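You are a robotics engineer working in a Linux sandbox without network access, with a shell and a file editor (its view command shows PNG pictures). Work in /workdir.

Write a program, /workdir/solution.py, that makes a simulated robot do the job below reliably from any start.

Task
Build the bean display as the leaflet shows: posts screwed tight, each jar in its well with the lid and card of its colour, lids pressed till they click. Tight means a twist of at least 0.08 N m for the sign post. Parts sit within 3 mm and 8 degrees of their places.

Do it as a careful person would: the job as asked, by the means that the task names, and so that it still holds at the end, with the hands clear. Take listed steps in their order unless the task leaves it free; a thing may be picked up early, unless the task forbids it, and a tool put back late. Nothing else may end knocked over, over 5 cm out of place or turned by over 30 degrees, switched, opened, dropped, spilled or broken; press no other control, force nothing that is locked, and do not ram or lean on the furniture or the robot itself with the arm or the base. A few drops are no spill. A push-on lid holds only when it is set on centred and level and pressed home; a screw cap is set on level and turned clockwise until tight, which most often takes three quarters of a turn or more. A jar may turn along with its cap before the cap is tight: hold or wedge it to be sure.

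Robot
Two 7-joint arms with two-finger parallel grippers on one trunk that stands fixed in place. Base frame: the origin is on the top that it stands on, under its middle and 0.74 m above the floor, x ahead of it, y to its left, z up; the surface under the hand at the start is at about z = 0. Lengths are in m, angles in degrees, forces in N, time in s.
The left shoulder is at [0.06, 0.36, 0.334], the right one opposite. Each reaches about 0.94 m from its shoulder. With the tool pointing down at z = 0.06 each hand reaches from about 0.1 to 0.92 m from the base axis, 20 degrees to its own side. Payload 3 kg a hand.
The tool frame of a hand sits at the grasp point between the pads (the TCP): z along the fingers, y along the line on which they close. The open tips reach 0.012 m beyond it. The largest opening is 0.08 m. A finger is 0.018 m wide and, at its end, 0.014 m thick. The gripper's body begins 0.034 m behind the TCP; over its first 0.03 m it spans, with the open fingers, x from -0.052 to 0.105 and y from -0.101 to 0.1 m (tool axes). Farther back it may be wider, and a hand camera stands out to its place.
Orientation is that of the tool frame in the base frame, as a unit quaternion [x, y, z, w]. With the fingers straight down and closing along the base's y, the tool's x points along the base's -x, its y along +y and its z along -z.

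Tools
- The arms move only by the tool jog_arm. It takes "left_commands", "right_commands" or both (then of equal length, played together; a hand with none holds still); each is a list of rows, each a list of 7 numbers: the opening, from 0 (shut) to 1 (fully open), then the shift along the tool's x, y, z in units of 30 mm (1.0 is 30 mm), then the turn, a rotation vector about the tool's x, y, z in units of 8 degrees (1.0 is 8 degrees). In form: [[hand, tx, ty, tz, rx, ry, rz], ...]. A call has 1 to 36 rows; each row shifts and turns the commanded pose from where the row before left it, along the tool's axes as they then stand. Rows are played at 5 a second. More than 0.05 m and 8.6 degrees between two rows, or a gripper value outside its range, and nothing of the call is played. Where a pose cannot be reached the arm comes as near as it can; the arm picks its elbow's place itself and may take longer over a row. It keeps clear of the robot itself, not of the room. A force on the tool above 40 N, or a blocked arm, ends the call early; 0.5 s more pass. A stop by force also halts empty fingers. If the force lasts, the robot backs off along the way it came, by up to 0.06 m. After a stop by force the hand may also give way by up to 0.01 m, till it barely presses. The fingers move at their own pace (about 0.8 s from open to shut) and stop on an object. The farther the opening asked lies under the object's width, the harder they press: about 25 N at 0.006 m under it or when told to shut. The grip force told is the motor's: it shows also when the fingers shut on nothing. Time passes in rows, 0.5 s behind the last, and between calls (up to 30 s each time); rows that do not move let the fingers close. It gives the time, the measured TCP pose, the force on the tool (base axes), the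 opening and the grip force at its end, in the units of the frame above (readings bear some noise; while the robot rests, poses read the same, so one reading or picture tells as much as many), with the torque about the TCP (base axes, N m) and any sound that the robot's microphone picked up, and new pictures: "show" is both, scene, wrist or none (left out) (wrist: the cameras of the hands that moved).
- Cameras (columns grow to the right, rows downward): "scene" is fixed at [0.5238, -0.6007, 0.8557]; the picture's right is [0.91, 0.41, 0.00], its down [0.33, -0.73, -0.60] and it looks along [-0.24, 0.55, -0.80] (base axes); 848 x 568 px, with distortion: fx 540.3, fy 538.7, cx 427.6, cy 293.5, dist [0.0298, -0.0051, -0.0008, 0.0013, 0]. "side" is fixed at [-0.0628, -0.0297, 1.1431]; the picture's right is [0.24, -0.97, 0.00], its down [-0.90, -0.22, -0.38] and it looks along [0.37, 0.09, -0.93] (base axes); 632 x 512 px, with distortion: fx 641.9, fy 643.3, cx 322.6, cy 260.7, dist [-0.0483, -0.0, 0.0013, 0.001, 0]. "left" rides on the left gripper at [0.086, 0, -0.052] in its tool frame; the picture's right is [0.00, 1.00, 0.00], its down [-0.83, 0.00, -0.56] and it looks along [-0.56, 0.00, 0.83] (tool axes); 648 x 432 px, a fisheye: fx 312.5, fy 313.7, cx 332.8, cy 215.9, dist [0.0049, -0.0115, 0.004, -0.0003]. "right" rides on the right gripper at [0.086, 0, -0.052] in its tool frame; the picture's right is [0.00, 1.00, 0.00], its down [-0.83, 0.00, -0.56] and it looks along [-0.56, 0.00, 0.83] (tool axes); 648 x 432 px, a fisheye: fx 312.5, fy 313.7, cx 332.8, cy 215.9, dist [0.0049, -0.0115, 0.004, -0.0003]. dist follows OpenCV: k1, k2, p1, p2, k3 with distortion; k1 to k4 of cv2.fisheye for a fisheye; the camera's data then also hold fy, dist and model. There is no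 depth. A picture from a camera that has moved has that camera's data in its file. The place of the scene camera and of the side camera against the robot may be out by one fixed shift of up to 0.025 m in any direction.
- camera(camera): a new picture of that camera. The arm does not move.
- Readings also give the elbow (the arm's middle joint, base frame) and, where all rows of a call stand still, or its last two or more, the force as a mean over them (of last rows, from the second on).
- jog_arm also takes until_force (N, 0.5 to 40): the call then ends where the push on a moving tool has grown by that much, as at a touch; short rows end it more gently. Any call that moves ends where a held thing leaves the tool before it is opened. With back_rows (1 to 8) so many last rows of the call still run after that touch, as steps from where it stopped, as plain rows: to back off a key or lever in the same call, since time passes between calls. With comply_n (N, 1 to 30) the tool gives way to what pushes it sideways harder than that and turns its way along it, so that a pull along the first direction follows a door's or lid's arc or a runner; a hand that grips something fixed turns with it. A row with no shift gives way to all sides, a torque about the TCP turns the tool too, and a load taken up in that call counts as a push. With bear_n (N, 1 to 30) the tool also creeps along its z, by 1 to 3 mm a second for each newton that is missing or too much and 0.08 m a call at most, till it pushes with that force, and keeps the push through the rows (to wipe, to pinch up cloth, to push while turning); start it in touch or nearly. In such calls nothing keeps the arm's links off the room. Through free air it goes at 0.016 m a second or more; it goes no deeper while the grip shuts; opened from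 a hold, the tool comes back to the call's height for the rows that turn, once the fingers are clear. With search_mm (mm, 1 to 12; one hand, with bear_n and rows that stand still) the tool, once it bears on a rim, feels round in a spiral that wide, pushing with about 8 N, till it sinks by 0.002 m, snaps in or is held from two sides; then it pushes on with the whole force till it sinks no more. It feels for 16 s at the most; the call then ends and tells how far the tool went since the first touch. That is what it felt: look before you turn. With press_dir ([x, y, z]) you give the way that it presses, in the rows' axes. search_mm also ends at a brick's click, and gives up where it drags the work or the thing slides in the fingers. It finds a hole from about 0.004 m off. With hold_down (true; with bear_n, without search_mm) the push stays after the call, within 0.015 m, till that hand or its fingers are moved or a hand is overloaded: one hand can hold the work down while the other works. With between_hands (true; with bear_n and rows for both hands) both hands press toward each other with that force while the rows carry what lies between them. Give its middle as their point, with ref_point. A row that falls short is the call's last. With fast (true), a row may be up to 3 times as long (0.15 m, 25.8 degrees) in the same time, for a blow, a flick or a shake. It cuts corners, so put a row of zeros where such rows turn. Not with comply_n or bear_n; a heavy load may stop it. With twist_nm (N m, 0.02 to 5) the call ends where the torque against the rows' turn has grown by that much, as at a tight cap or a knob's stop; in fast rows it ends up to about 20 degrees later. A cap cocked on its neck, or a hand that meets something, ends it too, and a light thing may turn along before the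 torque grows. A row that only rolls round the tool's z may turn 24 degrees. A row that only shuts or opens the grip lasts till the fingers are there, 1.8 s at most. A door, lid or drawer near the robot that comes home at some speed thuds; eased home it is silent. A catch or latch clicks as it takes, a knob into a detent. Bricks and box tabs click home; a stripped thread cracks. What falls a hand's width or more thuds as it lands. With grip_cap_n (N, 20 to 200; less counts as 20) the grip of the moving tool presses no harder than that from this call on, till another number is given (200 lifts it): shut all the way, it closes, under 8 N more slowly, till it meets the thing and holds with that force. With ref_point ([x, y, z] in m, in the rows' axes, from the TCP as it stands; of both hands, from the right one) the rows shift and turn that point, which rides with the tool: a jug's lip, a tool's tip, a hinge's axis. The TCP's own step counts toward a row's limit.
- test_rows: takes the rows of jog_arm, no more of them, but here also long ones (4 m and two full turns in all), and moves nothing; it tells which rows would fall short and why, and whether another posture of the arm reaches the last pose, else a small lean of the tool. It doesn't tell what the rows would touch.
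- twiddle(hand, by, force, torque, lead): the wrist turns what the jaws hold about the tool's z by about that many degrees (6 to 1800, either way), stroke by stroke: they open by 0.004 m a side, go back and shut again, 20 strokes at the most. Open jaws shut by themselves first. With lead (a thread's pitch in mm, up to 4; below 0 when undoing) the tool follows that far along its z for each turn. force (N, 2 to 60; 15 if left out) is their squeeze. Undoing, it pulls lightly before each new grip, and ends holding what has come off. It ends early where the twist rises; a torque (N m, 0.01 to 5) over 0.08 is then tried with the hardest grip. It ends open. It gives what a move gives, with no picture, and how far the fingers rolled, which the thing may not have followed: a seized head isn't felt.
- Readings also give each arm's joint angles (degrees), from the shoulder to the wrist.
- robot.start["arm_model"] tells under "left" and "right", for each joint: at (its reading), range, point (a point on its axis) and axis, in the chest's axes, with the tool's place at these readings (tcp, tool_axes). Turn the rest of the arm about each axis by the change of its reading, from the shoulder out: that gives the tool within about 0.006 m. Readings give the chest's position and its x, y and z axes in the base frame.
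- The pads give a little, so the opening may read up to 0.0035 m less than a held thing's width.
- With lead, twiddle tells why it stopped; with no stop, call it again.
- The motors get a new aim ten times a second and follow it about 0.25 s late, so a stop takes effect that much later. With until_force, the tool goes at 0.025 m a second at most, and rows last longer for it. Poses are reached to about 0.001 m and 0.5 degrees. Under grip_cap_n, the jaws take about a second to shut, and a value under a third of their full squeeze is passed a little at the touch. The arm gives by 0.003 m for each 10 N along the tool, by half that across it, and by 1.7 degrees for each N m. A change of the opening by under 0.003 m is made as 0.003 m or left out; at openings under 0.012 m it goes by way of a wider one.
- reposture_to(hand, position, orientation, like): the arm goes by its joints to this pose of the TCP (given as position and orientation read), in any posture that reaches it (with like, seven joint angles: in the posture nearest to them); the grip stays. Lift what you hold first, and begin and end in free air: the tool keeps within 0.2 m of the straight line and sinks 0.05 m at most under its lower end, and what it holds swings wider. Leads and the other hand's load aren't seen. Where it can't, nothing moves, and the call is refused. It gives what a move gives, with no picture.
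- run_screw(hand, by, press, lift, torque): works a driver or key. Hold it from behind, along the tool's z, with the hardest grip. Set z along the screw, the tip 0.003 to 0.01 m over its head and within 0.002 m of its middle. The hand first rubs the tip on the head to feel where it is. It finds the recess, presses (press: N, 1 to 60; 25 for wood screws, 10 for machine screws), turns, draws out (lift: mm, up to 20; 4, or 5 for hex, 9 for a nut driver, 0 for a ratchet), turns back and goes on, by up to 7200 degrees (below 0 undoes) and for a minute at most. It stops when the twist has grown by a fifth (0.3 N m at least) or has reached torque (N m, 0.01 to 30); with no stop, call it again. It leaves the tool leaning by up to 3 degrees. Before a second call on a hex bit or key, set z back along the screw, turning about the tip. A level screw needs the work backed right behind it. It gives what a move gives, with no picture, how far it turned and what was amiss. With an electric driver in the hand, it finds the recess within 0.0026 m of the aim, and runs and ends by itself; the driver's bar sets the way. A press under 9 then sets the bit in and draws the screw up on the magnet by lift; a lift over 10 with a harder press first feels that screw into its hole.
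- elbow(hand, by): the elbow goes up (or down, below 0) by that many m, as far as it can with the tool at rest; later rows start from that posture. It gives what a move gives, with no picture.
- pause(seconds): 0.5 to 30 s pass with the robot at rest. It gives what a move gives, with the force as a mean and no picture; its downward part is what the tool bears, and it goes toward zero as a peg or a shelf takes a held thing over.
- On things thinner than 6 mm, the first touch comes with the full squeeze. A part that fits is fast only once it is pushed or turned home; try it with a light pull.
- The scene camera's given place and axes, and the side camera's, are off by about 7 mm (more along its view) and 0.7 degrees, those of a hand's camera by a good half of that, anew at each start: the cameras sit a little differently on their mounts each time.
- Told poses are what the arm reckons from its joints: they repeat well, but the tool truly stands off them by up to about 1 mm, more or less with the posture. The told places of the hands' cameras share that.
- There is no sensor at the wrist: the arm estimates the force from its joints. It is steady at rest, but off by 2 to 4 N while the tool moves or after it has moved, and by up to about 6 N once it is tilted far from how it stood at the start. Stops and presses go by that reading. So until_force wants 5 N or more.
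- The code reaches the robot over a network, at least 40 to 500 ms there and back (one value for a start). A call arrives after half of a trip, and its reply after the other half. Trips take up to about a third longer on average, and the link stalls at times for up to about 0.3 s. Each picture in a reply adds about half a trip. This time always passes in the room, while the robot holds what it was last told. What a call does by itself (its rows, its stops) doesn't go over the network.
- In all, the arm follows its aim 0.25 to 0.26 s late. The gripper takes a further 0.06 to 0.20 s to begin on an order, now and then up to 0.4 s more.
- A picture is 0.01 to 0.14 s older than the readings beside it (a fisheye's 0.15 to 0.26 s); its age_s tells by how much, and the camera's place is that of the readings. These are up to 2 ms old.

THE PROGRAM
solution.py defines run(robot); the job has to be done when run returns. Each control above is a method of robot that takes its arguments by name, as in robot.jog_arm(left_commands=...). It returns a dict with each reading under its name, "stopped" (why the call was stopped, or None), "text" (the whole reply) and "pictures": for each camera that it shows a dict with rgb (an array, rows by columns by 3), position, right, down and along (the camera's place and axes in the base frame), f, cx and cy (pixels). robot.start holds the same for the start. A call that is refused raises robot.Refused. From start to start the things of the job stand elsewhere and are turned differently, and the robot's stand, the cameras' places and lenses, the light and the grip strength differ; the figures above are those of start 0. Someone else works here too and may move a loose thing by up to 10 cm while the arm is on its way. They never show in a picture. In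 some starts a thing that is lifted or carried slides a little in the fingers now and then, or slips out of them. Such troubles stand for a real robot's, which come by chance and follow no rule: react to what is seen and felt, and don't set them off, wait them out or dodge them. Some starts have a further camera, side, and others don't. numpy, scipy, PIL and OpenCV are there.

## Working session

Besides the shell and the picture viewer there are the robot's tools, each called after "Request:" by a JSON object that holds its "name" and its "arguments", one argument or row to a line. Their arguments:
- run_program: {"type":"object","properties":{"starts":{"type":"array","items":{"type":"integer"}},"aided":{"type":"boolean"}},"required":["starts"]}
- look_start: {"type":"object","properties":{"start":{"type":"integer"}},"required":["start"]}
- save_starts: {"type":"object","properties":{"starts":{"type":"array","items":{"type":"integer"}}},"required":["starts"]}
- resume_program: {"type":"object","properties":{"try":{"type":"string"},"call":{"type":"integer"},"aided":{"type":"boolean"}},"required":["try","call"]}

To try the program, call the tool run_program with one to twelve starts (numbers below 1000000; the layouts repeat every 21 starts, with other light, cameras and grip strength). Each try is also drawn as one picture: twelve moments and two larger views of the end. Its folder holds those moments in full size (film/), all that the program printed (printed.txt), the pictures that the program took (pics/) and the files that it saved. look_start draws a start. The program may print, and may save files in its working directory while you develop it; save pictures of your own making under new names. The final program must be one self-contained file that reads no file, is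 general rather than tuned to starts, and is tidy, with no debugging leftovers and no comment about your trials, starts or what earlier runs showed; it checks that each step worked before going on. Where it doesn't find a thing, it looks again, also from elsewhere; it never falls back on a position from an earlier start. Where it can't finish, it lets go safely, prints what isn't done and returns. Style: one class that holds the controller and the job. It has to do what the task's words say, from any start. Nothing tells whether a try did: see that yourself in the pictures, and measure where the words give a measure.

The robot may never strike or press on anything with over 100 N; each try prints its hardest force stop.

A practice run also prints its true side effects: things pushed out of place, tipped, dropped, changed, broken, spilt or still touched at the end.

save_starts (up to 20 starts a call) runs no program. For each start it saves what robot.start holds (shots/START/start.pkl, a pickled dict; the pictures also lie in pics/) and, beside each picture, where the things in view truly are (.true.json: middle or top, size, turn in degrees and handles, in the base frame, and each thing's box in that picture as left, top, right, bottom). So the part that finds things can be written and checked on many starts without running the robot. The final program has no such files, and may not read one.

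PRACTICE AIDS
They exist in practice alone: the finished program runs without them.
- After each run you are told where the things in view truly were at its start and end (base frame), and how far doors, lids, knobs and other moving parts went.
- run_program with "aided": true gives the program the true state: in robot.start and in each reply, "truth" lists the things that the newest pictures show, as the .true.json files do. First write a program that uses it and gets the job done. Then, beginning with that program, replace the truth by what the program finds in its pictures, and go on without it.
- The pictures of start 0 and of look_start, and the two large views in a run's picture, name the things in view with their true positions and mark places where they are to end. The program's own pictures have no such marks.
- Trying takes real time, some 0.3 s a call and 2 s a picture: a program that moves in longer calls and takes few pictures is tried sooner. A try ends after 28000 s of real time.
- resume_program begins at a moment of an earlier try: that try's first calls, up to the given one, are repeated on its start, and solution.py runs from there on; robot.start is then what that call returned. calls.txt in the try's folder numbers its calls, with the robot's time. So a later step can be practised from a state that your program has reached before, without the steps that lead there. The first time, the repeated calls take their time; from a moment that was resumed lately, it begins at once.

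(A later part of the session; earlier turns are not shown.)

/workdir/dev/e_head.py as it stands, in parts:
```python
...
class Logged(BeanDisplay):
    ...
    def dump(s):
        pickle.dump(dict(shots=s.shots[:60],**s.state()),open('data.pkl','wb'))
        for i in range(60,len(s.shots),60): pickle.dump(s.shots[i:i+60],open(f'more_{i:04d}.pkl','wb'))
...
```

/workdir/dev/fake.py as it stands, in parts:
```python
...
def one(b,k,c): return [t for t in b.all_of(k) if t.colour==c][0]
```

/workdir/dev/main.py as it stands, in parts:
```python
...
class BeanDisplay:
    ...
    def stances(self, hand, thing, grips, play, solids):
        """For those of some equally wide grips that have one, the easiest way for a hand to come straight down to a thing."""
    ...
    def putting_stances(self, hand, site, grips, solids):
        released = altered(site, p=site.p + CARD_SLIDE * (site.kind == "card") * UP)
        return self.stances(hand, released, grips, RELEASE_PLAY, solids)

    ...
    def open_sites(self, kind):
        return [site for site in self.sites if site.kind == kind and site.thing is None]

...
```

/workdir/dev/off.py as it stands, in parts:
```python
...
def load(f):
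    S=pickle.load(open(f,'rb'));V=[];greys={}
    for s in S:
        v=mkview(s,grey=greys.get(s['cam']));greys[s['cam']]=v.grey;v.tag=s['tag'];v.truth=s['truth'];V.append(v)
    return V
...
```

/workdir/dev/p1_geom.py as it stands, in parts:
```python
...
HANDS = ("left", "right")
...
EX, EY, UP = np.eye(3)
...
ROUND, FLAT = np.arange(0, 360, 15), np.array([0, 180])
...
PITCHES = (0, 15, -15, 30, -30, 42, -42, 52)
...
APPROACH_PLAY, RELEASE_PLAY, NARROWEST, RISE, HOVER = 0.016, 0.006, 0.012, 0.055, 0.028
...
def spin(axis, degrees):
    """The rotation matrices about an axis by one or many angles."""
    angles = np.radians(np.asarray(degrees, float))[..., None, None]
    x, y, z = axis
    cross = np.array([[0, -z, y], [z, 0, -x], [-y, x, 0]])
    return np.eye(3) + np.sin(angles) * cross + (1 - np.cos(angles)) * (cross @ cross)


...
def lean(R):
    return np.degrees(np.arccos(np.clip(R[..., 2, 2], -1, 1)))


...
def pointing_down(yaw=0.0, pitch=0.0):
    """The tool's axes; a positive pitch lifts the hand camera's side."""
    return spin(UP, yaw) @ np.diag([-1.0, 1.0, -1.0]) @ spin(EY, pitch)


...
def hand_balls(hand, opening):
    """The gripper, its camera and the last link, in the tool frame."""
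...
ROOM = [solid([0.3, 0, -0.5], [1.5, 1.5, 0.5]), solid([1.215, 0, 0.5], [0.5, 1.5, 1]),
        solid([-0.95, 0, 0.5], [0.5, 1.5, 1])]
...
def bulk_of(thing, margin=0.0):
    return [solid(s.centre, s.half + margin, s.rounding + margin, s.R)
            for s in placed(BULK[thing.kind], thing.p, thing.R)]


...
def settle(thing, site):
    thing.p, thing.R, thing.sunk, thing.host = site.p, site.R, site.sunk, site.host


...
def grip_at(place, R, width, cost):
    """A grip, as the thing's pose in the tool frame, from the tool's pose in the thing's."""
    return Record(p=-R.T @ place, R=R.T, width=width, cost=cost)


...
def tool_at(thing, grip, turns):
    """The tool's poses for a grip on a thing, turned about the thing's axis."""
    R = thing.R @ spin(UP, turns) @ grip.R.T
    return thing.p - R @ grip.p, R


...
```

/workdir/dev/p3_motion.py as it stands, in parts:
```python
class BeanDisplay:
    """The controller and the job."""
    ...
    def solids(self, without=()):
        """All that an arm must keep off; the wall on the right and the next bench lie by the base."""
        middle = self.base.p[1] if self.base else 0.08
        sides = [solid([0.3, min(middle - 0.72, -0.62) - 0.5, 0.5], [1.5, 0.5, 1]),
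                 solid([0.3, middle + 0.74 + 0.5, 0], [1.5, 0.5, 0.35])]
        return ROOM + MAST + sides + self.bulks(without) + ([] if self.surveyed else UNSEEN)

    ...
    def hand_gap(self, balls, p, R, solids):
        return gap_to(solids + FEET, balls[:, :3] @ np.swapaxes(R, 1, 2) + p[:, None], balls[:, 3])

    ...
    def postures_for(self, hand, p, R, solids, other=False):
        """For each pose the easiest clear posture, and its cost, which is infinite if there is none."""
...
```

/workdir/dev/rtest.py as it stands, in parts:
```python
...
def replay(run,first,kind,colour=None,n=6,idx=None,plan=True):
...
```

```bash
cd /workdir && cat dev/p3_motion.py dev/p4_look.py; cat dev/e_lib.py dev/build.sh dev/fake.py
```

```text
class BeanDisplay:
    """The controller and the job."""

    def __init__(self, robot):
        self.robot = robot
        self.readings = dict(robot.start)
        self.arms = {hand: arm_from(robot.start, hand) for hand in HANDS}
        self.opening = {hand: FULL_OPENING for hand in HANDS}
        self.aim = {hand: self.pose(hand) for hand in HANDS}
        self.mount = {hand: np.zeros(6) for hand in HANDS}
        self.held = {hand: None for hand in HANDS}
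        self.things = []
        self.sites = []
        self.berths = []
        self.balked = {hand: [] for hand in HANDS}
        self.trail = {hand: [] for hand in HANDS}
        self.base = None
        self.order = []
        self.stance = None
        self.watcher = None
        self.grey = {}
        self.heard = ""
        self.surveyed = False
        self.random = np.random.default_rng(0)

    # ------------------------------------------------------------------------------------ readings

    def call(self, control, **arguments):
        reply = getattr(self.robot, control)(**arguments)
        self.readings.update(reply)
        self.heard += str(reply.get("heard", ""))
        return reply

    def pose(self, hand):
        return (np.array(self.readings[hand + "_position"]),
                Rotation.from_quat(self.readings[hand + "_orientation"]).as_matrix())

    def joints(self, hand):
        return np.array(self.readings[hand + "_joint angles"])

    def width(self, hand):
        return self.readings[hand + "_width"]

    def push(self, hand):
        return np.array(self.readings[hand + "_contact_force"])

    # --------------------------------------------------------------------------------- short moves

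    def jog(self, hand, rows, **options):
        """Plays rows of (shift in m, turn in degrees) and keeps track of the commanded pose."""
        p, R = self.aim[hand]
        commands = []
        for shift, turn in rows:
            commands.append([float(v) for v in (self.opening[hand] / FULL_OPENING,
                                                *np.divide(shift, 0.03), *np.divide(turn, 8))])
            p, R = p + R @ shift, R @ turn_matrix(turn)
        reply = self.call("jog_arm", **{hand + "_commands": commands}, **options)
        real_p, real_R = self.pose(hand)
        astray = np.linalg.norm(real_p - p) > 0.004 or np.linalg.norm(turn_vector(real_R @ R.T)) > 2
        self.aim[hand] = (real_p, real_R) if reply["stopped"] or astray or "bear_n" in options else (p, R)
        return reply

    def stand(self, hand, rows=1, **options):
        return self.jog(hand, [(np.zeros(3), np.zeros(3))] * rows, **options)

    def move(self, hand, p, R=None, step=0.02, **options):
        """Moves the tool in a straight line, by at most step a row."""
        p0, R0 = self.aim[hand]
        turn = np.zeros(3) if R is None else turn_vector(R0.T @ R)
        count = int(np.clip(np.ceil(max(np.linalg.norm(p - p0) / step, np.linalg.norm(turn) / 6)), 1, 34))
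        rows = [((R0 @ turn_matrix(turn * i / count)).T @ (p - p0) / count, turn / count) for i in range(count)]
        return self.jog(hand, rows, **options)

    def set_opening(self, hand, opening, **options):
        self.opening[hand] = float(np.clip(opening, 0, FULL_OPENING))
        return self.stand(hand, **options)

    # ---------------------------------------------------------------------------------- clearances

    def in_hands(self):
        """The things that the hands hold, brought up to where they now are."""
        for hand, thing in self.held.items():
            if thing is not None:
                p, R = self.pose(hand)
                thing.p, thing.R = p + R @ thing.grip.p, R @ thing.grip.R
        return [thing for thing in self.held.values() if thing is not None]

    def bulks(self, without=(), within=None):
        """The solids of all that stands about, less the given things and those right at a point."""
        gone = [*without, *self.held.values()]
        return [piece for thing in self.things if not any(thing is other for other in gone)
                for piece in bulk_of(thing) if within is None or distance_to(piece, within) > 0.01]

    def solids(self, without=()):
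        """All that an arm must keep off; the wall on the right and the next bench lie by the base."""
        middle = self.base.p[1] if self.base else 0.08
        sides = [solid([0.3, min(middle - 0.72, -0.62) - 0.5, 0.5], [1.5, 0.5, 1]),
                 solid([0.3, middle + 0.74 + 0.5, 0], [1.5, 0.5, 0.35])]
        return ROOM + MAST + sides + self.bulks(without) + ([] if self.surveyed else UNSEEN)

    def load_balls(self, hand):
        """The hand and what it holds, with room for that to slide down, in the tool frame."""
        thing = self.held[hand]
        if thing is None:
            return hand_balls(hand, self.opening[hand])
        balls = balls_of(thing.kind)
        balls = np.vstack([balls, balls[balls[:, 2] < balls[:, 2].min() + 0.001] - [0, 0, 0.012, 0]])
        balls[:, :3] = balls[:, :3] @ thing.grip.R.T + thing.grip.p
        return np.vstack([hand_balls(hand, self.width(hand)), balls])

    def hand_gap(self, balls, p, R, solids):
        return gap_to(solids + FEET, balls[:, :3] @ np.swapaxes(R, 1, 2) + p[:, None], balls[:, 3])

    def arm_gap(self, hand, q, solids, other=True):
        """How clear the links are of the room, and they and the hand of the robot, less a margin.

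        The other arm counts as it stands, not at all, or in the given postures.
        """
        arm = self.arms[hand]
        p, R = tool_pose(arm, q)
        coarse = hand_balls(hand, FULL_OPENING)
        coarse = np.vstack([coarse[coarse[:, 3] > 0.012], [[0, y, -0.005, 0.02] for y in (-0.045, 0, 0.045)]])
        centres = np.concatenate([link_balls(arm, q), coarse[:, :3] @ np.swapaxes(R, 1, 2) + p[:, None]], 1)
        radii = np.r_[arm.balls[:, 3], coarse[:, 3]]
        link = np.r_[arm.link, np.full(len(coarse), 6)]
        upper, lower, stout = link <= 1, link >= 5, (link >= 4) & (radii > 0.04)
        gaps = [gap_to(solids, centres[:, link < 6], radii[link < 6]),
                gap_to(FEET, centres[:, stout], radii[stout]),
                gap_between(centres[:, lower], radii[lower], centres[:, upper], radii[upper])]
        if other is not False:
            mate = self.mate(hand)
            postures = np.atleast_2d(self.joints(mate) if other is True else other)
            load = self.load_balls(mate)
            load = load[(load[:, 3] > 0.0085) | (np.arange(len(load)) % 12 == 0)]
            for links, mate_p, mate_R in zip(link_balls(self.arms[mate], postures), *tool_pose(self.arms[mate], postures)):
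                gaps.append(gap_between(centres, radii, np.vstack([links, load[:, :3] @ mate_R.T + mate_p]),
                                        np.r_[self.arms[mate].balls[:, 3], load[:, 3]]) - 0.01)
        return np.min(gaps, 0) - 0.008

    def posture_gap(self, hand, q, other=True):
        solids = self.solids()
        return np.minimum(self.arm_gap(hand, q, solids, other),
                          self.hand_gap(self.load_balls(hand), *tool_pose(self.arms[hand], q), solids))

    @staticmethod
    def mate(hand):
        return HANDS[1 - HANDS.index(hand)]

    def postures_for(self, hand, p, R, solids, other=False):
        """For each pose the easiest clear posture, and its cost, which is infinite if there is none."""
        arm = self.arms[hand]
        seeds = seed_postures(arm, hand, p, R)
        count = seeds.shape[1]
        q, reached = solve_arm(arm, seeds.reshape(-1, 7), np.repeat(p, count, 0), np.repeat(R, count, 0))
        reached &= (np.abs(q[:, 4]) < WRIST_ROLL) & (strain(arm, q) < MOST_STRAIN)
        cost = np.full(len(q), np.inf)
        if reached.any():
            gap = self.arm_gap(hand, q[reached], solids, other)
            cost[reached] = np.where(gap > 0, strain(arm, q[reached]) + 2 * np.clip(1 - gap / 0.03, 0, 1), np.inf)
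        best = cost.reshape(-1, count).argmin(1) + count * np.arange(len(p))
        return q[best], cost[best]

    # ----------------------------------------------------------------------------------- long ways

    def upright(self, hand, q, p, R):
        """Postures near q that bring the tool to the poses, but for the tilt that keeps its load upright."""
        return solve_arm(self.arms[hand], q, p, levelled(R, self.held[hand].grip.R[:, 2]), 15)[0]

    def leg(self, hand, a, b, sway):
        """Postures from a to b, close enough to check; what is carried leans by no more than a sway."""
        arm, thing = self.arms[hand], self.held[hand]
        hops = int(np.ceil(max(1, np.max(np.abs(b - a) / [40, 40, 50, 40, 60, 50, 110]))))
        stops = np.linspace(a, b, hops + 1)
        while True:
            sweeps = (np.linalg.norm(np.diff(tool_pose(arm, stops)[0], axis=0), axis=1)
                      + HAND_RADIUS * np.radians(np.abs(np.diff(stops, axis=0)).max(1)))
            dense = np.concatenate([np.linspace(u, v, 4 + int(sweep / CHECK_STEP), endpoint=False)
                                    for u, v, sweep in zip(stops, stops[1:], sweeps)])
            if thing is None or lean(tool_pose(arm, dense)[1] @ thing.grip.R).max() < sway + lean(
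                    tool_pose(arm, stops[[0, -1]])[1] @ thing.grip.R).max():
                return stops[1:], dense
            if len(stops) > 9:
                return None
            stops = np.linspace(a, b, 2 * len(stops) - 1)
            stops[1:-1] = self.upright(hand, stops[1:-1], *tool_pose(arm, stops[1:-1]))

    def way_points(self, hand, start, goal, spread, margin):
        """Postures through which a way may lead: over both ends, between them, at random and the way the arm came."""
        arm, thing = self.arms[hand], self.held[hand]
        share = np.r_[0, 0, 0, 1, 1, 1, 0.5, 0.5, 0.5, self.random.random(spread)]
        q = start + share[:, None] * (goal - start)
        p, R = tool_pose(arm, q)
        p[:, 2] += np.r_[[0.06, 0.12, 0.2] * 3, self.random.uniform(0.05, 0.3, spread)]
        p[9:, :2] += self.random.normal([0.05, 0], 0.1, (spread, 2))
        q[9:] += self.random.random((spread, 1)) ** 2 * (FOLDED - q[9:]) * [0.5, 1, 1, 1, 1, 1, 0]
        loose = thing is None or lean(R[:6] @ thing.grip.R).max() > 25
        q = np.vstack([solve_arm(arm, q, p, R, 15)[0] if loose else self.upright(hand, q, p, R), *self.trail[hand][-10:]])
        level = loose or lean(tool_pose(arm, q)[1] @ thing.grip.R) < 5
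        return q[level & (self.posture_gap(hand, q) > margin)]

    def find_way(self, hand, goal):
        """The stops of a short clear way to a posture, or None."""
        start = self.joints(hand)
        ends = self.posture_gap(hand, np.array([start, goal]))
        for spread, margin in ((0, 0.02), (25, 0.02), (50, 0.012), (80, 0.006)) if ends[1] > 0 else ():
            sway = 10 if margin == 0.02 or getattr(self.held[hand], "kind", None) == "jar" else 60
            nodes = np.vstack([start, goal, self.way_points(hand, start, goal, spread, margin)])
            gaps = self.posture_gap(hand, nodes)
            queue, done = [(0.0, 0.0, 0, 0, [])], set()
            while queue:
                _, length, node, before, stops = heapq.heappop(queue)
                if node in done:
                    continue
                if node != before:
                    leg = self.leg(hand, nodes[before], nodes[node], sway)
                    if leg is None:
                        continue
                    gain = 0.0015 * np.arange(len(leg[1])) - 0.003
                    needed = np.minimum(margin, np.minimum(gaps[before] + gain, gaps[node] + gain[::-1]))
                    if (self.posture_gap(hand, leg[1]) < needed).any():
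                        continue
                    stops = stops + list(leg[0])
                if node == 1:
                    return stops
                done.add(node)
                for onward in set(range(len(nodes))) - done:
                    so_far = length + np.linalg.norm(nodes[onward] - nodes[node]) + 15
                    heapq.heappush(queue, (so_far + np.linalg.norm(nodes[onward] - goal), so_far, onward, node, stops))
        return None

    def give_way(self, hand, posture):
        """Folds an arm up where it is far from the other, as that stands and on its way to a posture."""
        arm, mate = self.arms[hand], self.mate(hand)
        choices = np.array([[turn, lift, 0, elbow, 0, 85, 0] for turn in range(-80, 61, 20)
                            for lift, elbow in ((-40, 135), (-35, 95), (-20, 70))], float)
        if self.held[hand] is not None:
            choices = self.upright(hand, choices, *tool_pose(arm, choices))
        way = np.linspace(self.joints(mate), posture, 4)
        others = np.vstack([*link_balls(self.arms[mate], way), tool_pose(self.arms[mate], way)[0]])
        own = np.concatenate([link_balls(arm, choices)[:, arm.link >= 3], tool_pose(arm, choices)[0][:, None]], 1)
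        away = gap_between(own, np.zeros(own.shape[1]), others, 0.0)
        room = [self.arm_gap(mate, posture[None], [], choice)[0] for choice in choices]
        cost = (np.linalg.norm(choices - self.joints(hand), axis=1) / 2000 - np.minimum(away, 0.45)
                - 20 * np.minimum(room, 0.025))
        clear = self.posture_gap(hand, choices) > 0.03
        return any(np.abs(goal - self.joints(hand)).max() < 10 or self.follow(hand, self.find_way(hand, goal))
                   for goal in choices[clear][np.argsort(cost[clear])][:3])

    def travel(self, hand, goal, beside=False):
        """Takes the arm to a posture, beside the other or with that out of the way; whether it got there."""
        mate, load = self.mate(hand), self.held[hand]
        far = np.abs(goal - self.joints(hand)).max() > 8
        for attempt in range(1 if beside else 3):
            if (far or attempt) and not beside and not self.give_way(mate, goal) and load is None:
                self.give_way(hand, self.joints(mate))
                self.give_way(mate, goal)
            if self.follow(hand, self.find_way(hand, goal)):
                return True
            if load is not None and not self.holds(hand, load.kind):
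                break
        return False

    def follow(self, hand, stops):
        return stops is not None and all(self.hop(hand, q) for q in stops)

    def hop(self, hand, q, halvings=2):
        """Goes by the joints to a near posture; in shorter hops if the robot refuses."""
        p, R = tool_pose(self.arms[hand], q[None])
        self.watcher = None if self.watcher == hand else self.watcher
        try:
            reply = self.call("reposture_to", hand=hand, position=p[0].tolist(), like=q.tolist(),
                              orientation=Rotation.from_matrix(R[0]).as_quat().tolist())
        except self.robot.Refused:
            return halvings > 0 and all(self.hop(hand, stop, halvings - 1) for stop in ((self.joints(hand) + q) / 2, q))
        self.aim[hand] = self.pose(hand) if reply["stopped"] else (p[0], R[0])
        self.trail[hand].append(self.joints(hand))
        return not reply["stopped"]

    # ------------------------------------------------------------------------------------- looking

    def look(self, hand):
        """A new picture from a hand's camera, taken once the arm has settled."""
        picture = self.stand(hand, 2, show="wrist")["pictures"][hand]
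        rgb = np.array(picture["rgb"], np.uint8)
        tints = rgb[20:280:4, 80:-80:4].reshape(-1, 3).astype(np.float32) + 1
        grey = self.grey.setdefault(hand, np.median(tints / tints[:, 1:2], 0))
        axes = np.array([picture["right"], picture["down"], picture["along"]]).T
        view = Record(hand=hand, rgb=rgb, grey=grey, maps=paint_maps(rgb / grey), told_p=np.array(picture["position"]),
                      told_R=Rotation.from_matrix(axes).as_matrix(), lens=np.r_[picture["dist"][::-1], 1],
                      focal=np.array([picture["f"], picture["fy"]]), centre=np.array([picture["cx"], picture["cy"]]),
                      solids=placed(hand_solids(self.width(hand)), *self.pose(hand))
                      + self.robot_solids(hand) + self.arm_solids(hand, 3))
        return mounted(view, self.mount[hand])

    def arm_solids(self, hand, last):
        """An arm's links, up to some last one, as they stand in the way of a camera."""
        arm = self.arms[hand]
        return [solid(centre, [0.85 * radius] * 3, 0.85 * radius) for centre, radius, link
                in zip(link_balls(arm, self.joints(hand)[None])[0], arm.balls[:, 3], arm.link) if link <= last]

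    def robot_solids(self, hand):
        """The rest of the robot, as it stands in the way of a hand's camera."""
        mate = self.mate(hand)
        return (FEET + MAST + self.arm_solids(mate, 6)
                + placed(hand_solids(self.width(mate)) + HAND_FITTINGS, *self.pose(mate)))

    def look_from(self, hand, eyes, R, penalty=0.0, other=False):
        """The view from the best of some camera places, or None. The other arm stays if it is to count."""
        beside = other is not False
        q, cost = self.postures_for(hand, eyes - R @ CAMERA_AT, R, self.solids(), other)
        cost = np.where(cost < 1.6 + beside, cost + penalty + np.linalg.norm(q - self.joints(hand), axis=1) / 250, np.inf)
        order = np.argsort(cost)[:np.isfinite(cost).sum()]
        clear = (q[i] for i in order if self.posture_gap(hand, q[i:i + 1], other)[0] > 0.015)
        for posture in itertools.islice(clear, 4):
            if self.travel(hand, posture, beside):
                return self.look(hand)
        return None

    def look_at(self, hand, target, distance, unlike=(), pitches=(0, 17, 34)):
        """A view of a point, with the camera turned otherwise than in the given views; or None."""
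        R = np.array([pointing_down(yaw, pitch) for yaw in range(0, 360, 30) for pitch in pitches])
        along = R @ CAMERA_ALONG
        eyes = target - distance * along
        penalty = np.where(hidden(target, eyes, FEET + MAST + self.bulks(within=target)), np.inf, 0.0)
        for view in unlike:
            penalty += 3 * np.exp(-((along - view.R[:, 2]) ** 2).sum(1) / 0.15
                                  - ((R[:, :, 1] - view.R[:, 0]) ** 2).sum(1) / 1.5)
        return self.look_from(hand, eyes, R, penalty)

    def look_down(self, hand, x, y, z, pitch):
        return self.look_from(hand, np.array([[x, y, z]]), pointing_down(0, pitch)[None])

    def watch(self, hand, things):
        """A view by the other hand's camera of what is under a hand, across that hand's own view; or None."""
        mate = self.mate(hand)
        if self.watcher == mate:
            return self.look(mate)
        points = np.vstack([OUTLINES[thing.kind].point @ thing.R.T + thing.p for thing in things])
        points = points[self.random.choice(len(points), 60)]
        solids = self.robot_solids(mate) + self.bulks(things)
        facing = np.array([pointing_down(yaw, pitch) for yaw in range(0, 360, 20) for pitch in (65, 78, 91, 104)] * 3)
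        distance, along = np.repeat([0.21, 0.29, 0.38], len(facing) // 3), facing @ CAMERA_ALONG
        eyes = points.mean(0) - distance[:, None] * along
        blind = np.array([hidden(eye, points, solids).mean() for eye in eyes])
        penalty = 8 * blind + 8 * distance - 3 * np.abs(along @ self.pose(hand)[1][:, 1])
        order, rolls = np.argsort(penalty)[:(blind < 0.75).sum()], spin(unit(CAMERA_ALONG), range(0, 360, 45))
        for first in range(0, len(order), 24):
            some = np.repeat(order[first:first + 24], len(rolls))
            view = self.look_from(mate, eyes[some], facing[some] @ np.resize(rolls, (len(some), 3, 3)), penalty[some],
                                  np.array([self.joints(hand), self.stance.above, self.stance.below]))
            if view:
                self.watcher = mate
                return view
        return None

    def register(self, view):
        """Shifts a view by what the base shows its place to be off."""
        solids = self.bulks([self.base]) + [piece for thing in self.in_hands() for piece in bulk_of(thing, 0.003)]
        seen = fit([view], self.base, free(0.001, 0.001, 0.0007, 0.15, 0.15, 0.2), 0.003, solids)
        if seen.match > 0.5 and seen.cover > 0.08:
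            turn = self.base.R @ seen.R.T
            view.p, view.R = self.base.p + turn @ (view.p - seen.p), turn @ view.R
        return view

    # ----------------------------------------------------------------------------------- the survey

    def sight_base(self, view, base):
        seen = fit([view], base, free(0.02, 0.02, 0.02, 2, 2, 3), 0.016, [])
        return seen if seen.match > 0.7 and seen.cover > 0.55 else None

    def find_base(self):
        for hand, x, y in (("right", 0.26, -0.02), ("left", 0.26, 0.1), ("right", 0.36, -0.2), ("left", 0.38, 0.0)):
            view = self.look_down(hand, x, y, 0.42, 34)
            seen = view and self.sight_base(view, find_bar([view], "base", "wood", BASE_HALF, BASE_TOP))
            if seen:
                self.base = part("base", seen.p * [1, 1, 0], spin(UP, heading(seen.R)))
                self.things.append(self.base)
                return view
        raise RuntimeError("the base was not found")

    def survey_side(self, hand, views):
        """Adds views of the base from all round and of one side of the table; calibrates the camera on them."""
        side, middle = SIDE[hand], self.base.p[1]
        for _ in range(5):
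            view = self.look_at(hand, self.base.p + BASE_TOP * UP, 0.3, [v for v in views if v.hand == hand])
            views += [view] if view else []
        for place in ((0.18, side * 0.14, 0.34, 34), (0.42, middle + side * 0.08, 0.40, 10),
                      (0.44, middle + side * 0.33, 0.38, 25), (0.26, middle + side * 0.48, 0.36, 34)):
            view = self.look_down(hand, *place)
            views += [view] if view else []
        own = [view for view in views if view.hand == hand]
        sightings = [(view, seen) for view in own if (seen := self.sight_base(view, self.base))]
        if len(sightings) < 3:
            raise RuntimeError(f"the {hand} camera could not be calibrated on the base")
        self.mount[hand], p, R = solve_mount(*zip(*sightings))
        for view in own:
            mounted(view, self.mount[hand])
        return p, R

    def identify(self, views, wanted, found):
        """Adds the wanted parts that the views show to those found, and returns those still wanted."""
        missing = []
        for kind, colour, count in wanted:
            places = [thing for thing in search(views, kind, colour, bulk_of(self.base))
                      if certainty(thing) > (0.7 if kind == "disc" else 0.45)]
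            if len(places) < count:
                missing.append((kind, colour, count))
            else:
                found += places[:count]
        return missing

    def sweep(self):
        """Closer views of the table, spot by spot."""
        for x, y in ((0.47, -0.1), (0.1, 0.15), (0.1, -0.15), (0.35, -0.33), (0.35, 0.33), (0.5, 0.25),
                     (0.15, 0.42), (0.15, -0.42), (0.5, -0.4), (0.5, 0.45)):
            target = np.array([x, self.base.p[1] + y, 0.03])
            views = [self.look_at(hand, target, 0.34, pitches=(5, 17)) for hand in HANDS]
            yield [view for view in views if view]

    def survey(self):
        """Finds the base, calibrates both cameras, finds all the parts and reads the leaflet."""
        for hand in HANDS:
            p = self.aim[hand][0]
            self.move(hand, np.array([min(p[0], 0.5), p[1], max(p[2], 0.33)]), step=0.04)
        views = [self.find_base()]
        poses = [self.survey_side(hand, views) for hand in reversed(HANDS)]
        self.base.p = np.mean([p for p, _ in poses], 0)
        self.base.R = spin(UP, np.mean([heading(R) for _, R in poses]))
        found, further = [], self.sweep()
        missing = self.identify(views, WANTED, found)
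        while missing and (more := next(further, None)) is not None:
            views += more
            missing = self.identify(views, missing, found)
        if missing:
            raise RuntimeError("not found: " + ", ".join(f"{colour or 'a'} {kind}" for kind, colour, _ in missing))
        self.things += [thing for thing in found if thing.kind != "disc"]
        self.read_leaflet([thing for thing in found if thing.kind == "disc"])
        posts, cards = self.all_of("post"), self.all_of("card")
        for kind, contents, lengthwise in (("holder", posts, posts[0].p - posts[1].p),
                                           ("rack", cards, sum(card.R[:, 1] for card in cards))):
            self.things.append(part(kind, *midway(contents, lengthwise)))
            for thing in contents:
                thing.host = self.things[-1]
                self.berths.append(altered(thing))
        self.surveyed = True

    def read_leaflet(self, discs):
        """Takes the colours' order, from left to right, and the leaflet's own place from its view from above."""
        discs = sorted(discs, key=lambda disc: -disc.p[1])
        if any(abs(np.linalg.norm(a.p - b.p) - DISC_PITCH) > 0.005 for a, b in zip(discs, discs[1:])):
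            raise RuntimeError("the leaflet could not be read")
        self.order = [disc.colour for disc in discs]
        p, R = midway(discs, discs[0].p - discs[-1].p)
        self.things.append(part("leaflet", p - R @ DISCS_AT, R))

    def all_of(self, kind):
        return [thing for thing in self.things if thing.kind == kind]

#!/bin/bash
# build.sh [experiment.py]  (experiment gets dev/e_head.py in front)
cd /workdir; cat dev/p[0-8]_*.py > dev/main.py
if [ -n "$1" ]; then cat dev/main.py dev/e_head.py dev/e_lib.py $1 > solution.py; else cat dev/main.py dev/p9_*.py > solution.py 2>/dev/null; fi
python3 -m py_compile solution.py
from off import *
class Fake:
    class Refused(Exception): pass
    def __init__(s,st):
        s.start=pickle.load(open(f'/workdir/shots/{st}/start.pkl','rb'))
def world(st):
    b=BeanDisplay(Fake(st));T=truths(st)
    sg=[t for t in T if t[0]=='sign'][0][2]
    b.base=part('base',[0.255 if sg[0]>.34 else .205,0.03-0.05*round((0.03-sg[1])/.05),0]);b.things=[b.base]
    lids=list(COLOURS)
    for k,c,p,yaw in T:
        if k=='post':
            d=spin(UP,yaw)@EX
            b.things+=[part('post',np.r_[p[:2],.018]),part('post',np.r_[p[:2],.018]+.06*d)]
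        elif k=='lid': b.things.append(part(k,p*[1,1,0],colour=lids.pop()))
        elif k=='card': b.things.append(part(k,np.r_[p[:2],.005],spin(UP,yaw+90),c))
        elif k=='sign': b.things.append(part(k,p*[1,1,0],spin(UP,yaw+90)))
        else: b.things.append(part(k,p*[1,1,0],colour=c))
    posts, cards = b.all_of("post"), b.all_of("card")
    b.things += [part("holder", *midway(posts, posts[0].p - posts[1].p)),part("rack", *midway(cards, sum(card.R[:, 1] for card in cards))),part('leaflet',[b.base.p[0]+.245,b.base.p[1],0])]
    for t in posts: t.host=b.all_of('holder')[0]
    for t in cards: t.host=b.all_of('rack')[0]
    b.surveyed=True;b.order=list(COLOURS)
    return b,T
def steps(b):
    for t,y in zip(b.all_of('post'),(HOLE_Y,-HOLE_Y)): yield t,b.site('post',None,HOLE_X,y,BASE_TOP)
    for k,x,z in (('jar',WELL_X,BASE_TOP-WELL_DEPTH),('lid',WELL_X,BASE_TOP-WELL_DEPTH+JAR_HEIGHT-LID_DEPTH),('card',SLOT_X,BASE_TOP-SLOT_DEPTH)):
        for c,y in zip(b.order,STATIONS): yield [t for t in b.all_of(k) if t.colour==c][0],b.site(k,c,x,y,z)
    yield b.all_of('sign')[0],b.site('sign',None,HOLE_X,0,BASE_TOP+WOOD)
    for t,y in zip(b.all_of('finial'),(HOLE_Y,-HOLE_Y)): yield t,b.site('finial',None,HOLE_X,y,BASE_TOP+WOOD+PIN-FINIAL_DEPTH)
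def pitch_of(g): return round(np.degrees(np.arcsin(-g.R[0,2])))

def state(run,name):
    n,d=pickle.load(open(f'/workdir/runs/{run}/ck_{name}.pkl','rb'))
    b=BeanDisplay.__new__(BeanDisplay);b.__dict__.update(d);b.random=np.random.default_rng(0);return b
def one(b,k,c): return [t for t in b.all_of(k) if t.colour==c][0]
```

```bash
cd /workdir && cat dev/e_head.py; cat dev/off.py; ls runs; df -h /workdir | tail -1; free -m
```

```text
import pickle, sys, traceback, time, base64, zlib
np.set_printoptions(precision=2,suppress=True,linewidth=200)
def mm(v): return (np.array(v)*1000).round(1)
def nm(t): return f"{t.colour or ''} {t.kind}".strip()
def rd(b,h,tag=''): print(f'  [{b.n}]',tag,'tcp',mm(b.pose(h)[0]),'F',b.push(h),'w',b.width(h),'grip',b.readings[h+'_grasp_force'])
class Logged(BeanDisplay):
    def __init__(s,robot):
        super().__init__(robot);s.shots=[];s.n=0;s.cks=0
    def call(s,control,**a):
        try: r=super().call(control,**a)
        except s.robot.Refused as e:
            print(f'   [{s.n}] REFUSED {control}',e,a.get('hand'),np.array(a.get('like',[])),np.array(a.get('position',[])),'from',s.joints('left'),s.joints('right'));raise
        s.n+=1
        if r.get('stopped'):
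            h=a.get('hand') or ('left' if 'left_commands' in a else 'right')
            print(f'   [{s.n}] {control}',h,r['stopped'].split(';')[0].replace('the force on the tool changed by as much as was asked','FORCE'),mm(s.pose(h)[0]),s.push(h))
        if r.get('heard'): print(f'   [{s.n}] heard',r['heard'])
        if 'search_mm' in a or control=='twiddle': print('      ',{k:v for k,v in r.items() if not k.startswith(('left','right','chest','pictures','text','arm_model','truth','stopped'))})
        return r
    def jog(s,hand,rows,**o):
        p,R=s.aim[hand]
        for shift,turn in rows: p,R=p+R@shift,R@turn_matrix(turn)
        r=super().jog(hand,rows,**o);q,S=s.pose(hand)
        if not r['stopped'] and 'bear_n' not in o and sys._getframe(1).f_code.co_name!='bear' and (np.linalg.norm(q-p)>.003 or np.linalg.norm(turn_vector(S@R.T))>1.5):
            print(f'   [{s.n}] SHORT',hand,'by',mm(q-p),turn_vector(S@R.T),'at',mm(q),'q',s.joints(hand),'|',[l for l in r['text'].split('\n') if not l.startswith(('left_','right_','chest','clock')) and 'joints allow' not in l])
        return r
    def look(s,hand):
        v=super().look(hand);r=s.readings
        pic={**r['pictures'][hand],'rgb':None}
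        s.in_hands()
        s.shots.append(dict(tag=str(s.n),cam=hand,pic=pic,read={k:x for k,x in r.items() if k not in('pictures','truth','arm_model')},truth=r.get('truth'),things=pickle.dumps(s.things),held={h:(None if t is None else [i for i,u in enumerate(s.things) if u is t][0]) for h,t in s.held.items()}))
        return v
    def sight(s,views,thing,*a):
        t=super().sight(views,thing,*a);who=sys._getframe(1).f_code.co_name
        if who!='track_base' or t.match<.7 or np.linalg.norm(t.p-thing.p)>.001: print(f'      #{len(s.shots)-1} {who} {nm(thing)} m{t.match:.2f} c{t.cover:.2f} d{mm(t.p-thing.p)} r{turn_vector(t.R@thing.R.T)}')
        return t
    def sight_askew(s,views,thing,*a):
        t=super().sight_askew(views,thing,*a);f=sys._getframe(1);who=f.f_code.co_name
        if who=='sight_load': who=f.f_back.f_code.co_name
        c=t.p+t.R[:,2]*{'post':.072,'jar':.031,'lid':.0075,'card':.023,'sign':.0225,'finial':.013}[t.kind];e=''
        T=[u for sh in s.shots[-len(views):] for u in sh['truth'] or [] if u['name'].split()[-1]==t.kind and np.linalg.norm(u['centre']-c)<.04]
        if T: u=min(T,key=lambda u:np.linalg.norm(u['centre']-c));e=f' TRUE{mm(u["centre"]-c)} t{u["tilt"]}'
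        print(f'      #{len(s.shots)-1} {who} v{len(views)} m{t.match:.2f} c{t.cover:.2f} d{mm(middle_of(t)-middle_of(thing))} r{np.linalg.norm(turn_vector(t.R@thing.R.T)):.1f} lean{lean(t.R):.1f}{e}')
        return t
    def seen_in(s,hand,site):
        r=super().seen_in(hand,site)
        if not r: print('   NOT SEEN IN',mm(middle_of(s.held[hand])-middle_of(site)))
        return r
    def finish(s,*a):
        r=super().finish(*a)
        if not r: print('   FINISH FALSE')
        return r
    def stow(s,*a):
        print('   STOW');return super().stow(*a)
    def carry_out(s,thing,plan,*a):
        ckpt(s)
        print(f'== {nm(thing)} {mm(thing.p)} -> {mm(plan.site.p)} {plan.hand} pitch {-np.degrees(np.arcsin(-plan.grip.R[0,2])):.0f} grip {mm(-plan.grip.R.T@plan.grip.p)} cost {plan.cost:.1f} t={s.readings["clock"]:.0f} cpu={time.process_time():.0f}')
        r=super().carry_out(thing,plan,*a)
        if not r: print('   CARRY_OUT FAILED')
        return r
    drops={}
    def fumble(s,hand,when):
        t=s.held[hand]
        if t is not None and s.drops.get(t.kind,[None])[:1]==[when]:
            s.drops[t.kind].pop(0);print('   TEST DROP',nm(t),when,mm(s.pose(hand)[0]))
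            s.set_opening(hand,HANDLING[t.kind].width+.008,rows=2);s.set_opening(hand,0,rows=2);return True
    def take(s,thing,stance):
        r=super().take(thing,stance)
        if r: s.fumble(stance.hand,'rise')
        return r
    def hop(s,hand,*a):
        r=super().hop(hand,*a)
        return r and not s.fumble(hand,'hop')
    def lower(s,hand,site,p,R):
        r=super().lower(hand,site,p,R);print(f'   [{s.n}] lower',r,'off',mm(s.pose(hand)[0]-p),'F',s.push(hand),'w',s.width(hand));return r
    def bear(s,hand,force,**o):
        p=s.pose(hand)[0];r=super().bear(hand,force,**o);print(f'   [{s.n}] bear',force,o,'sank',mm(r-p[2]),'went',mm(s.pose(hand)[0]-p),'F',s.push(hand));return r
    def press_home(s,hand,card):
        r=super().press_home(hand,card);print('   press_home',r,'top',mm(card.p[2]+.046));return r
    def relocate(s,thing):
        p=thing.p;print('   RELOCATE',nm(thing));super().relocate(thing);print('   FOUND',mm(thing.p-p),'lean',lean(thing.R).round(),round(thing.match,2))
    def drag(s,hand,host,point):
        p=host.p;super().drag(hand,host,point);print(f'   [{s.n}] DRAG',host.kind,mm(host.p-p),s.push(hand))
    def refind_base(s):
        p,h=s.base.p,heading(s.base.R);super().refind_base();print('   REFIND BASE',mm(s.base.p-p),heading(s.base.R)-h)
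    def travel(s,hand,goal,*a):
        r=super().travel(hand,goal,*a)
        if not r: print('   TRAVEL FAILED',hand,a,goal.round(),'from',s.joints(hand).round(),'mate',s.joints(s.mate(hand)).round())
        return r
    def state(s): return dict(things=s.things,mount=s.mount,grey=s.grey,order=s.order)
    def dump(s):
        pickle.dump(dict(shots=s.shots[:60],**s.state()),open('data.pkl','wb'))
        for i in range(60,len(s.shots),60): pickle.dump(s.shots[i:i+60],open(f'more_{i:04d}.pkl','wb'))
def ckpt(b,name=None):
    d={k:v for k,v in b.__dict__.items() if k not in('robot','shots','readings')}
    d['readings']={k:v for k,v in b.readings.items() if k not in('pictures','truth','arm_model')}
    pickle.dump((b.n,d),open(f'ck_{name or b.n}.pkl','wb'));print('-- ckpt',name or b.n,end=' ')
def restore(robot,blob):
    n,d=pickle.loads(zlib.decompress(base64.b64decode(blob)))
    b=Logged.__new__(Logged);b.balked={h:[] for h in HANDS};b.__dict__.update(d);b.robot=robot;b.shots=[];b.n=n;return b
def guarded(robot,f):
    out=sys.stdout;sys.stdout=open('log.txt','w',buffering=1);t0=time.process_time()
    b=restore(robot,STATE) if 'STATE' in globals() else Logged(robot)
    try: f(b)
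    except Exception:
        traceback.print_exc(file=sys.stdout);print(traceback.format_exc().strip().split('\n')[-1],file=out)
    b.dump();sys.stdout=out;print(len(b.shots),'pics;',b.n,'calls; cpu',round(time.process_time()-t0),'clock',b.readings['clock'],'MB',__import__('resource').getrusage(0).ru_maxrss//1024)
import sys;sys.path.insert(0,'/workdir/dev')
from main import *
import pickle,glob,time
from truth import truth
from mont import mont
np.set_printoptions(precision=2,suppress=True,linewidth=200)
def mkview(s,mount=np.zeros(6),grey=None):
    pic=s['pic'];h=s['cam'];rd=s['read']
    rgb=pic['rgb'].astype(np.float32)
    if grey is None:
        c=rgb[20:280:4,80:570:4].reshape(-1,3)+1;grey=np.median(c/c[:,1:2],0)
    R=Rotation.from_matrix(np.array([pic['right'],pic['down'],pic['along']]).T).as_matrix()
    tp,tR=np.array(rd[h+'_position']),Rotation.from_quat(rd[h+'_orientation']).as_matrix()
    grey=grey.astype(np.float32)
    return Record(hand=h,rgb=pic['rgb'],p=pic['position']+R@mount[:3],R=R@turn_matrix(mount[3:]),told_p=pic['position'],told_R=R,lens=np.r_[pic['dist'][::-1],1],focal=np.array([pic['f'],pic['fy']]),centre=np.array([pic['cx'],pic['cy']]),maps=paint_maps(rgb/grey),solids=placed(hand_solids(rd[h+'_width']),tp,tR)+FEET+MAST,grey=grey)
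def draw(v,things,solids=[],scale=2,reach=2):
    im=cv2.resize(np.clip(v.rgb,0,255).astype(np.uint8),None,fx=scale,fy=scale,interpolation=cv2.INTER_CUBIC)
    for t in things:
        rows,n=showing(v,t,solids)
        if len(rows)<2: continue
        off,sure,_=find_edges(v,t,rows,reach)
        uv=project(v,OUTLINES[t.kind].point[rows]@t.R.T+t.p)
        for u,o,s in zip(uv,off,sure):
            cv2.circle(im,tuple((((u+.5)*scale-.5)*16).astype(int)),16,(0,255,255) if s>.4 and abs(o)<1.5 else (255,0,255),-1,cv2.LINE_AA,4)
    return im
def rec(kind,p,yaw=0,colour=None): return part(kind,p,spin(UP,yaw),colour)

def load(f):
    S=pickle.load(open(f,'rb'));V=[];greys={}
    for s in S:
        v=mkview(s,grey=greys.get(s['cam']));greys[s['cam']]=v.grey;v.tag=s['tag'];v.truth=s['truth'];V.append(v)
    return V
def calib(V,verbose=False):
    first=[v for v in V if v.tag in('first','survey 2')][0] if V[0].tag!='first' else V[0]
    base=find_bar([first],'base','wood',BASE_HALF,BASE_TOP);out=[]
    for h in HANDS:
        W=[v for v in V if v.hand==h]
        if not W: continue
        G=[fit([v],base,free(.02,.02,.02,2,2,3),(14,8,4,2.5,2),[]) for v in W]
        use=[(v,g) for v,g in zip(W,G) if g.match>.7 and g.cover>.6]
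        m,p,R=solve_mount(*zip(*use))
        for v in W: mounted(v,m)
        res=np.array([fit([v],Record(**{**vars(base),'p':p,'R':R}),free(.003,.003,.003,0,0,1),(3,2),[]).p-p for v,g in use])
        if verbose: print(h,len(use),m[:3]*1000,m[3:],'base',p*1000,heading(R).round(2),'res',res.std(0)*1000)
        out.append((p,R))
    base.p,base.R=np.mean([o[0] for o in out],0),out[0][1]
    return base
FILES=[f for f in sorted(glob.glob('/workdir/runs/00[78]_*/shots.pkl')) if int(f.split('start')[1].split('/')[0]) not in(2,6,7)]
NAMES={'house':'red','highland':'green','filter':'blue','valley':'yellow'}
def truths(st):
    out=[]
    for t in truth(st):
        k=t['name'].split()[-1];out.append((k,NAMES.get(t['name'].split()[0]),np.array(t['centre']),t['yaw']))
    return out
def startof(f): return int(f.split('start')[1].split('/')[0])
def crop(v,t,solids=[],size=None,px=230,z=.03):
    c=project(v,t.p+z*UP);d=np.linalg.norm(v.p-t.p);r=(size or .05)*312/d
    sc=px/(2*r);M=np.array([[sc,0,px/2-c[0]*sc],[0,sc,px/2-c[1]*sc]])
    im=cv2.warpAffine(np.clip(v.rgb*1.3,0,255).astype(np.uint8),M,(px,px),flags=cv2.INTER_CUBIC)
    rows,n=showing(v,t,solids)
    if len(rows)>1:
        off,sure,_=find_edges(v,t,rows,2.5);uv=project(v,OUTLINES[t.kind].point[rows]@t.R.T+t.p)
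        for u,o,s in zip(uv,off,sure):
            cv2.circle(im,tuple(((M@np.r_[u,1])*16).astype(int)),14,(0,255,255) if s>.4 and abs(o)<1.5 else (255,0,255),-1,cv2.LINE_AA,4)
    return im
def sheet(ims,cols=8,out='/workdir/dev/out/a.png'):
    while len(ims)%cols: ims.append(np.zeros_like(ims[0]))
    cv2.imwrite(out,np.vstack([np.hstack(ims[i:i+cols]) for i in range(0,len(ims),cols)])[...,::-1])
def raw(run):
    D=pickle.load(open(f'/workdir/runs/{run}/data.pkl','rb'))
    for f in sorted(glob.glob(f'/workdir/runs/{run}/more_*.pkl')): D['shots']+=pickle.load(open(f,'rb'))
    files=sorted(glob.glob(f'/workdir/runs/{run}/pics/*_left.png')+glob.glob(f'/workdir/runs/{run}/pics/*_right.png'),key=lambda f:int(f.split('/')[-1].split('_')[0]))
    for s,f in zip(D['shots'][::-1],files[::-1]):
        if s['pic']['rgb'] is None:
            assert f.endswith(s['cam']+'.png');s['pic']['rgb']=cv2.imencode('.bmp',cv2.imread(f)[...,::-1])[1]
    return D
def data(run):
    D=raw(run);V=[]
    for s in D['shots']:
        s['pic']['rgb']=cv2.imdecode(s['pic']['rgb'],1)
        v=mkview(s,D['mount'][s['cam']],D['grey'][s['cam']]);v.tag=s['tag'];v.truth=s['truth'];v.read=s['read'];v.things=pickle.loads(s['things']);v.held={h:None if i is None else v.things[i] for h,i in s['held'].items()};V.append(v)
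    return D,V
003_start0
004_start0
004_start13
004_start18
005_start0
006_start0
007_start0
007_start15
008_start1
008_start10
008_start2
008_start3
008_start4
008_start5
008_start6
008_start7
008_start8
008_start9
009_start11
009_start2
010_start13
011_start13
012_start13
013_start13
014_start13
015_start13
016_start20
017_start20
018_start20
019_start20
020_start20
021_start20
022_start20
023_start7
024_start7
025_start14
025_start21
025_start22
025_start23
026_start3
027_start24
027_start25
027_start26
027_start27
027_start28
027_start29
027_start30
027_start32
027_start36
027_start38
027_start39
027_start41
028_start24
028_start25
028_start39
028_start41
029_start0
029_start13
029_start18
029_start20
029_start44
029_start45
029_start46
029_start47
029_start48
029_start49
029_start51
029_start53
031_start66
032_start54
032_start55
032_start56
032_start57
032_start58
032_start59
032_start60
032_start61
032_start62
032_start63
/dev/vda        252G  3.4G   78G   5% /
               total        used        free      shared  buff/cache   available
Mem:            3984         355        3300          13         560        3628
Swap:              0           0           0
```

```bash
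cd /workdir/dev && cat > t.py <<'E'
from rtest import *
r=replay('032_start56',68,'jar','blue')
b=r[0]
for k in ('stand',): b.__dict__.pop(k,None)
pickle.dump(b.__dict__,open('out/b56.pkl','wb'))
for t in b.things:
    print(t.kind,t.colour,(t.p*1000).round(),round(lean(t.R)),t.R[:,2].round(2),t.R[:,1].round(2))
E
time OMP_NUM_THREADS=1 python3 t.py
```

```text
032_start56 2 False 0s 
032_start56 3 False 3s 
032_start56 4 True 6s jar c[334.  66.  25.] lean 90 axis [ 0.71 -0.71  0.  ] TRUE d[ 0.2 -0.8  0.6] tilt 90
  review 4s ['sign c[401. -94.   9.] lean 90 axis [ 1.    0.04 -0.  ] TRUE d[-1.2  0.9 -0. ] tilt 90']
base None [ 267. -153.    0.] 0 [0. 0. 1.] [-0.04  1.    0.  ]
post None [304.  14.  28.] 0 [0. 0. 1.] [-0.04  1.    0.  ]
post None [ 318. -316.   28.] 0 [0. 0. 1.] [-0.04  1.    0.  ]
finial None [463. -85.   0.] 0 [0. 0. 1.] [0. 1. 0.]
finial None [323. 238.   0.] 0 [0. 0. 1.] [0. 1. 0.]
sign None [379. -95.   9.] 90 [ 1.    0.04 -0.  ] [-0.04  1.    0.  ]
jar red [266. -27.  14.] 0 [0. 0. 1.] [-0.04  1.    0.  ]
jar green [ 269. -111.   14.] 0 [0. 0. 1.] [-0.04  1.    0.  ]
jar blue [312.  88.  25.] 90 [ 0.71 -0.71  0.  ] [ 0.71  0.71 -0.  ]
jar yellow [ 277. -278.   14.] 0 [0. 0. 1.] [-0.04  1.    0.  ]
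lid red [ 454. -263.    0.] 0 [0. 0. 1.] [0. 1. 0.]
lid green [ 442. -166.    0.] 0 [0. 0. 1.] [0. 1. 0.]
lid blue [ 137. -584.    0.] 0 [0. 0. 1.] [0. 1. 0.]
lid yellow [ 396. -437.    0.] 0 [0. 0. 1.] [0. 1. 0.]
card red [ 260. -501.    5.] 0 [0. 0. 1.] [-0.05  1.    0.  ]
card green [ 255. -421.    5.] 0 [0. 0. 1.] [-0.05  1.    0.  ]
card blue [ 315. -498.    5.] 0 [0. 0. 1.] [-0.05  1.    0.  ]
card yellow [ 311. -418.    5.] 0 [0. 0. 1.] [-0.06  1.    0.  ]
leaflet None [ 512. -207.    0.] 0 [0. 0. 1.] [-0.05  1.    0.  ]
holder None [457.  41.   0.] 0 [0. 0. 1.] [ 0.11 -0.99  0.  ]
rack None [ 285. -459.    0.] 0 [0. 0. 1.] [-0.05  1.    0.  ]
real	0m15.969s
user	0m15.385s
sys	0m0.296s
```

```bash
cd /workdir/dev && cat > t.py <<'E'
from rtest import *
b=BeanDisplay.__new__(BeanDisplay);b.__dict__.update(pickle.load(open('out/b56.pkl','rb')))
for s in b.sites:
    if s.kind in('jar','lid','card'): settle(one(b,s.kind,s.colour),s)
t=one(b,'sign',None);site=b.open_sites('sign')[0];S=b.solids([t])
G=[grip_at([0.0085, 0, 0.0225], spin(EY, 90) @ pointing_down(90, pitch), .045, 7) for pitch in PITCHES]
for g,pitch in zip(G,PITCHES):
    for h in HANDS:
        tk=b.stances(h,t,[g],APPROACH_PLAY,S+bulk_of(t));pt=b.putting_stances(h,site,[g],S)
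        p,R=tool_at(site,g,FLAT)
        q,c=b.postures_for(h,p,R,S);q2,c2=b.postures_for(h,p,R,ROOM)
        gap=b.hand_gap(hand_balls(h,.051),p,R,S)
        print(pitch,h,[round(s.cost,1) for s in tk],[round(s.cost,1) for s in pt],'z',R[:,:,2].round(1).tolist(),'post',c,c2,'gap',gap*1000)
E
time OMP_NUM_THREADS=1 python3 t.py
```

```text
0 left [np.float64(5.5)] [] z [[-1.0, -0.0, -0.0], [1.0, 0.0, -0.0]] post [ inf 1.13] [2.57 0.98] gap [29.11 -7.49]
0 right [np.float64(6.9)] [] z [[-1.0, -0.0, -0.0], [1.0, 0.0, -0.0]] post [inf inf] [0.04  inf] gap [29.11 -7.49]
15 left [np.float64(6.3)] [] z [[-1.0, -0.3, -0.0], [1.0, 0.3, -0.0]] post [inf inf] [2.47  inf] gap [ 25.   -16.21]
15 right [np.float64(6.3)] [] z [[-1.0, -0.3, -0.0], [1.0, 0.3, -0.0]] post [inf inf] [0.02  inf] gap [ 25.   -16.21]
-15 left [] [] z [[-1.0, 0.2, -0.0], [1.0, -0.2, -0.0]] post [ inf 1.75] [ inf 1.22] gap [ 25.   -16.21]
-15 right [np.float64(6.0)] [] z [[-1.0, 0.2, -0.0], [1.0, -0.2, -0.0]] post [ inf 1.31] [0.08 1.14] gap [ 25.   -16.21]
30 left [np.float64(4.5)] [] z [[-0.8, -0.5, -0.0], [0.8, 0.5, -0.0]] post [inf inf] [2.79  inf] gap [ 19.79 -25.6 ]
30 right [np.float64(5.0)] [] z [[-0.8, -0.5, -0.0], [0.8, 0.5, -0.0]] post [inf inf] [0.01  inf] gap [ 19.79 -25.6 ]
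-30 left [] [] z [[-0.9, 0.5, -0.0], [0.9, -0.5, -0.0]] post [inf inf] [inf inf] gap [ 19.79 -25.6 ]
-30 right [] [] z [[-0.9, 0.5, -0.0], [0.9, -0.5, -0.0]] post [inf inf] [0.14 0.59] gap [ 19.79 -25.6 ]
42 left [] [np.float64(3.4)] z [[-0.7, -0.7, -0.0], [0.7, 0.7, -0.0]] post [inf inf] [inf inf] gap [ 16.08 -35.5 ]
42 right [] [np.float64(0.5)] z [[-0.7, -0.7, -0.0], [0.7, 0.7, -0.0]] post [0.4 inf] [0.02  inf] gap [ 16.08 -35.5 ]
-42 left [] [] z [[-0.8, 0.6, -0.0], [0.8, -0.6, -0.0]] post [inf inf] [inf inf] gap [ 16.08 -35.5 ]
-42 right [] [np.float64(0.6)] z [[-0.8, 0.6, -0.0], [0.8, -0.6, -0.0]] post [0.5 inf] [0.19 0.47] gap [ 16.08 -35.5 ]
52 left [] [np.float64(4.6)] z [[-0.6, -0.8, 0.0], [0.6, 0.8, 0.0]] post [2.42  inf] [2.42  inf] gap [ 14.54 -35.5 ]
52 right [] [np.float64(0.5)] z [[-0.6, -0.8, 0.0], [0.6, 0.8, 0.0]] post [0.15  inf] [0.05  inf] gap [ 14.54 -35.5 ]
real	0m2.997s
user	0m2.798s
sys	0m0.120s
```

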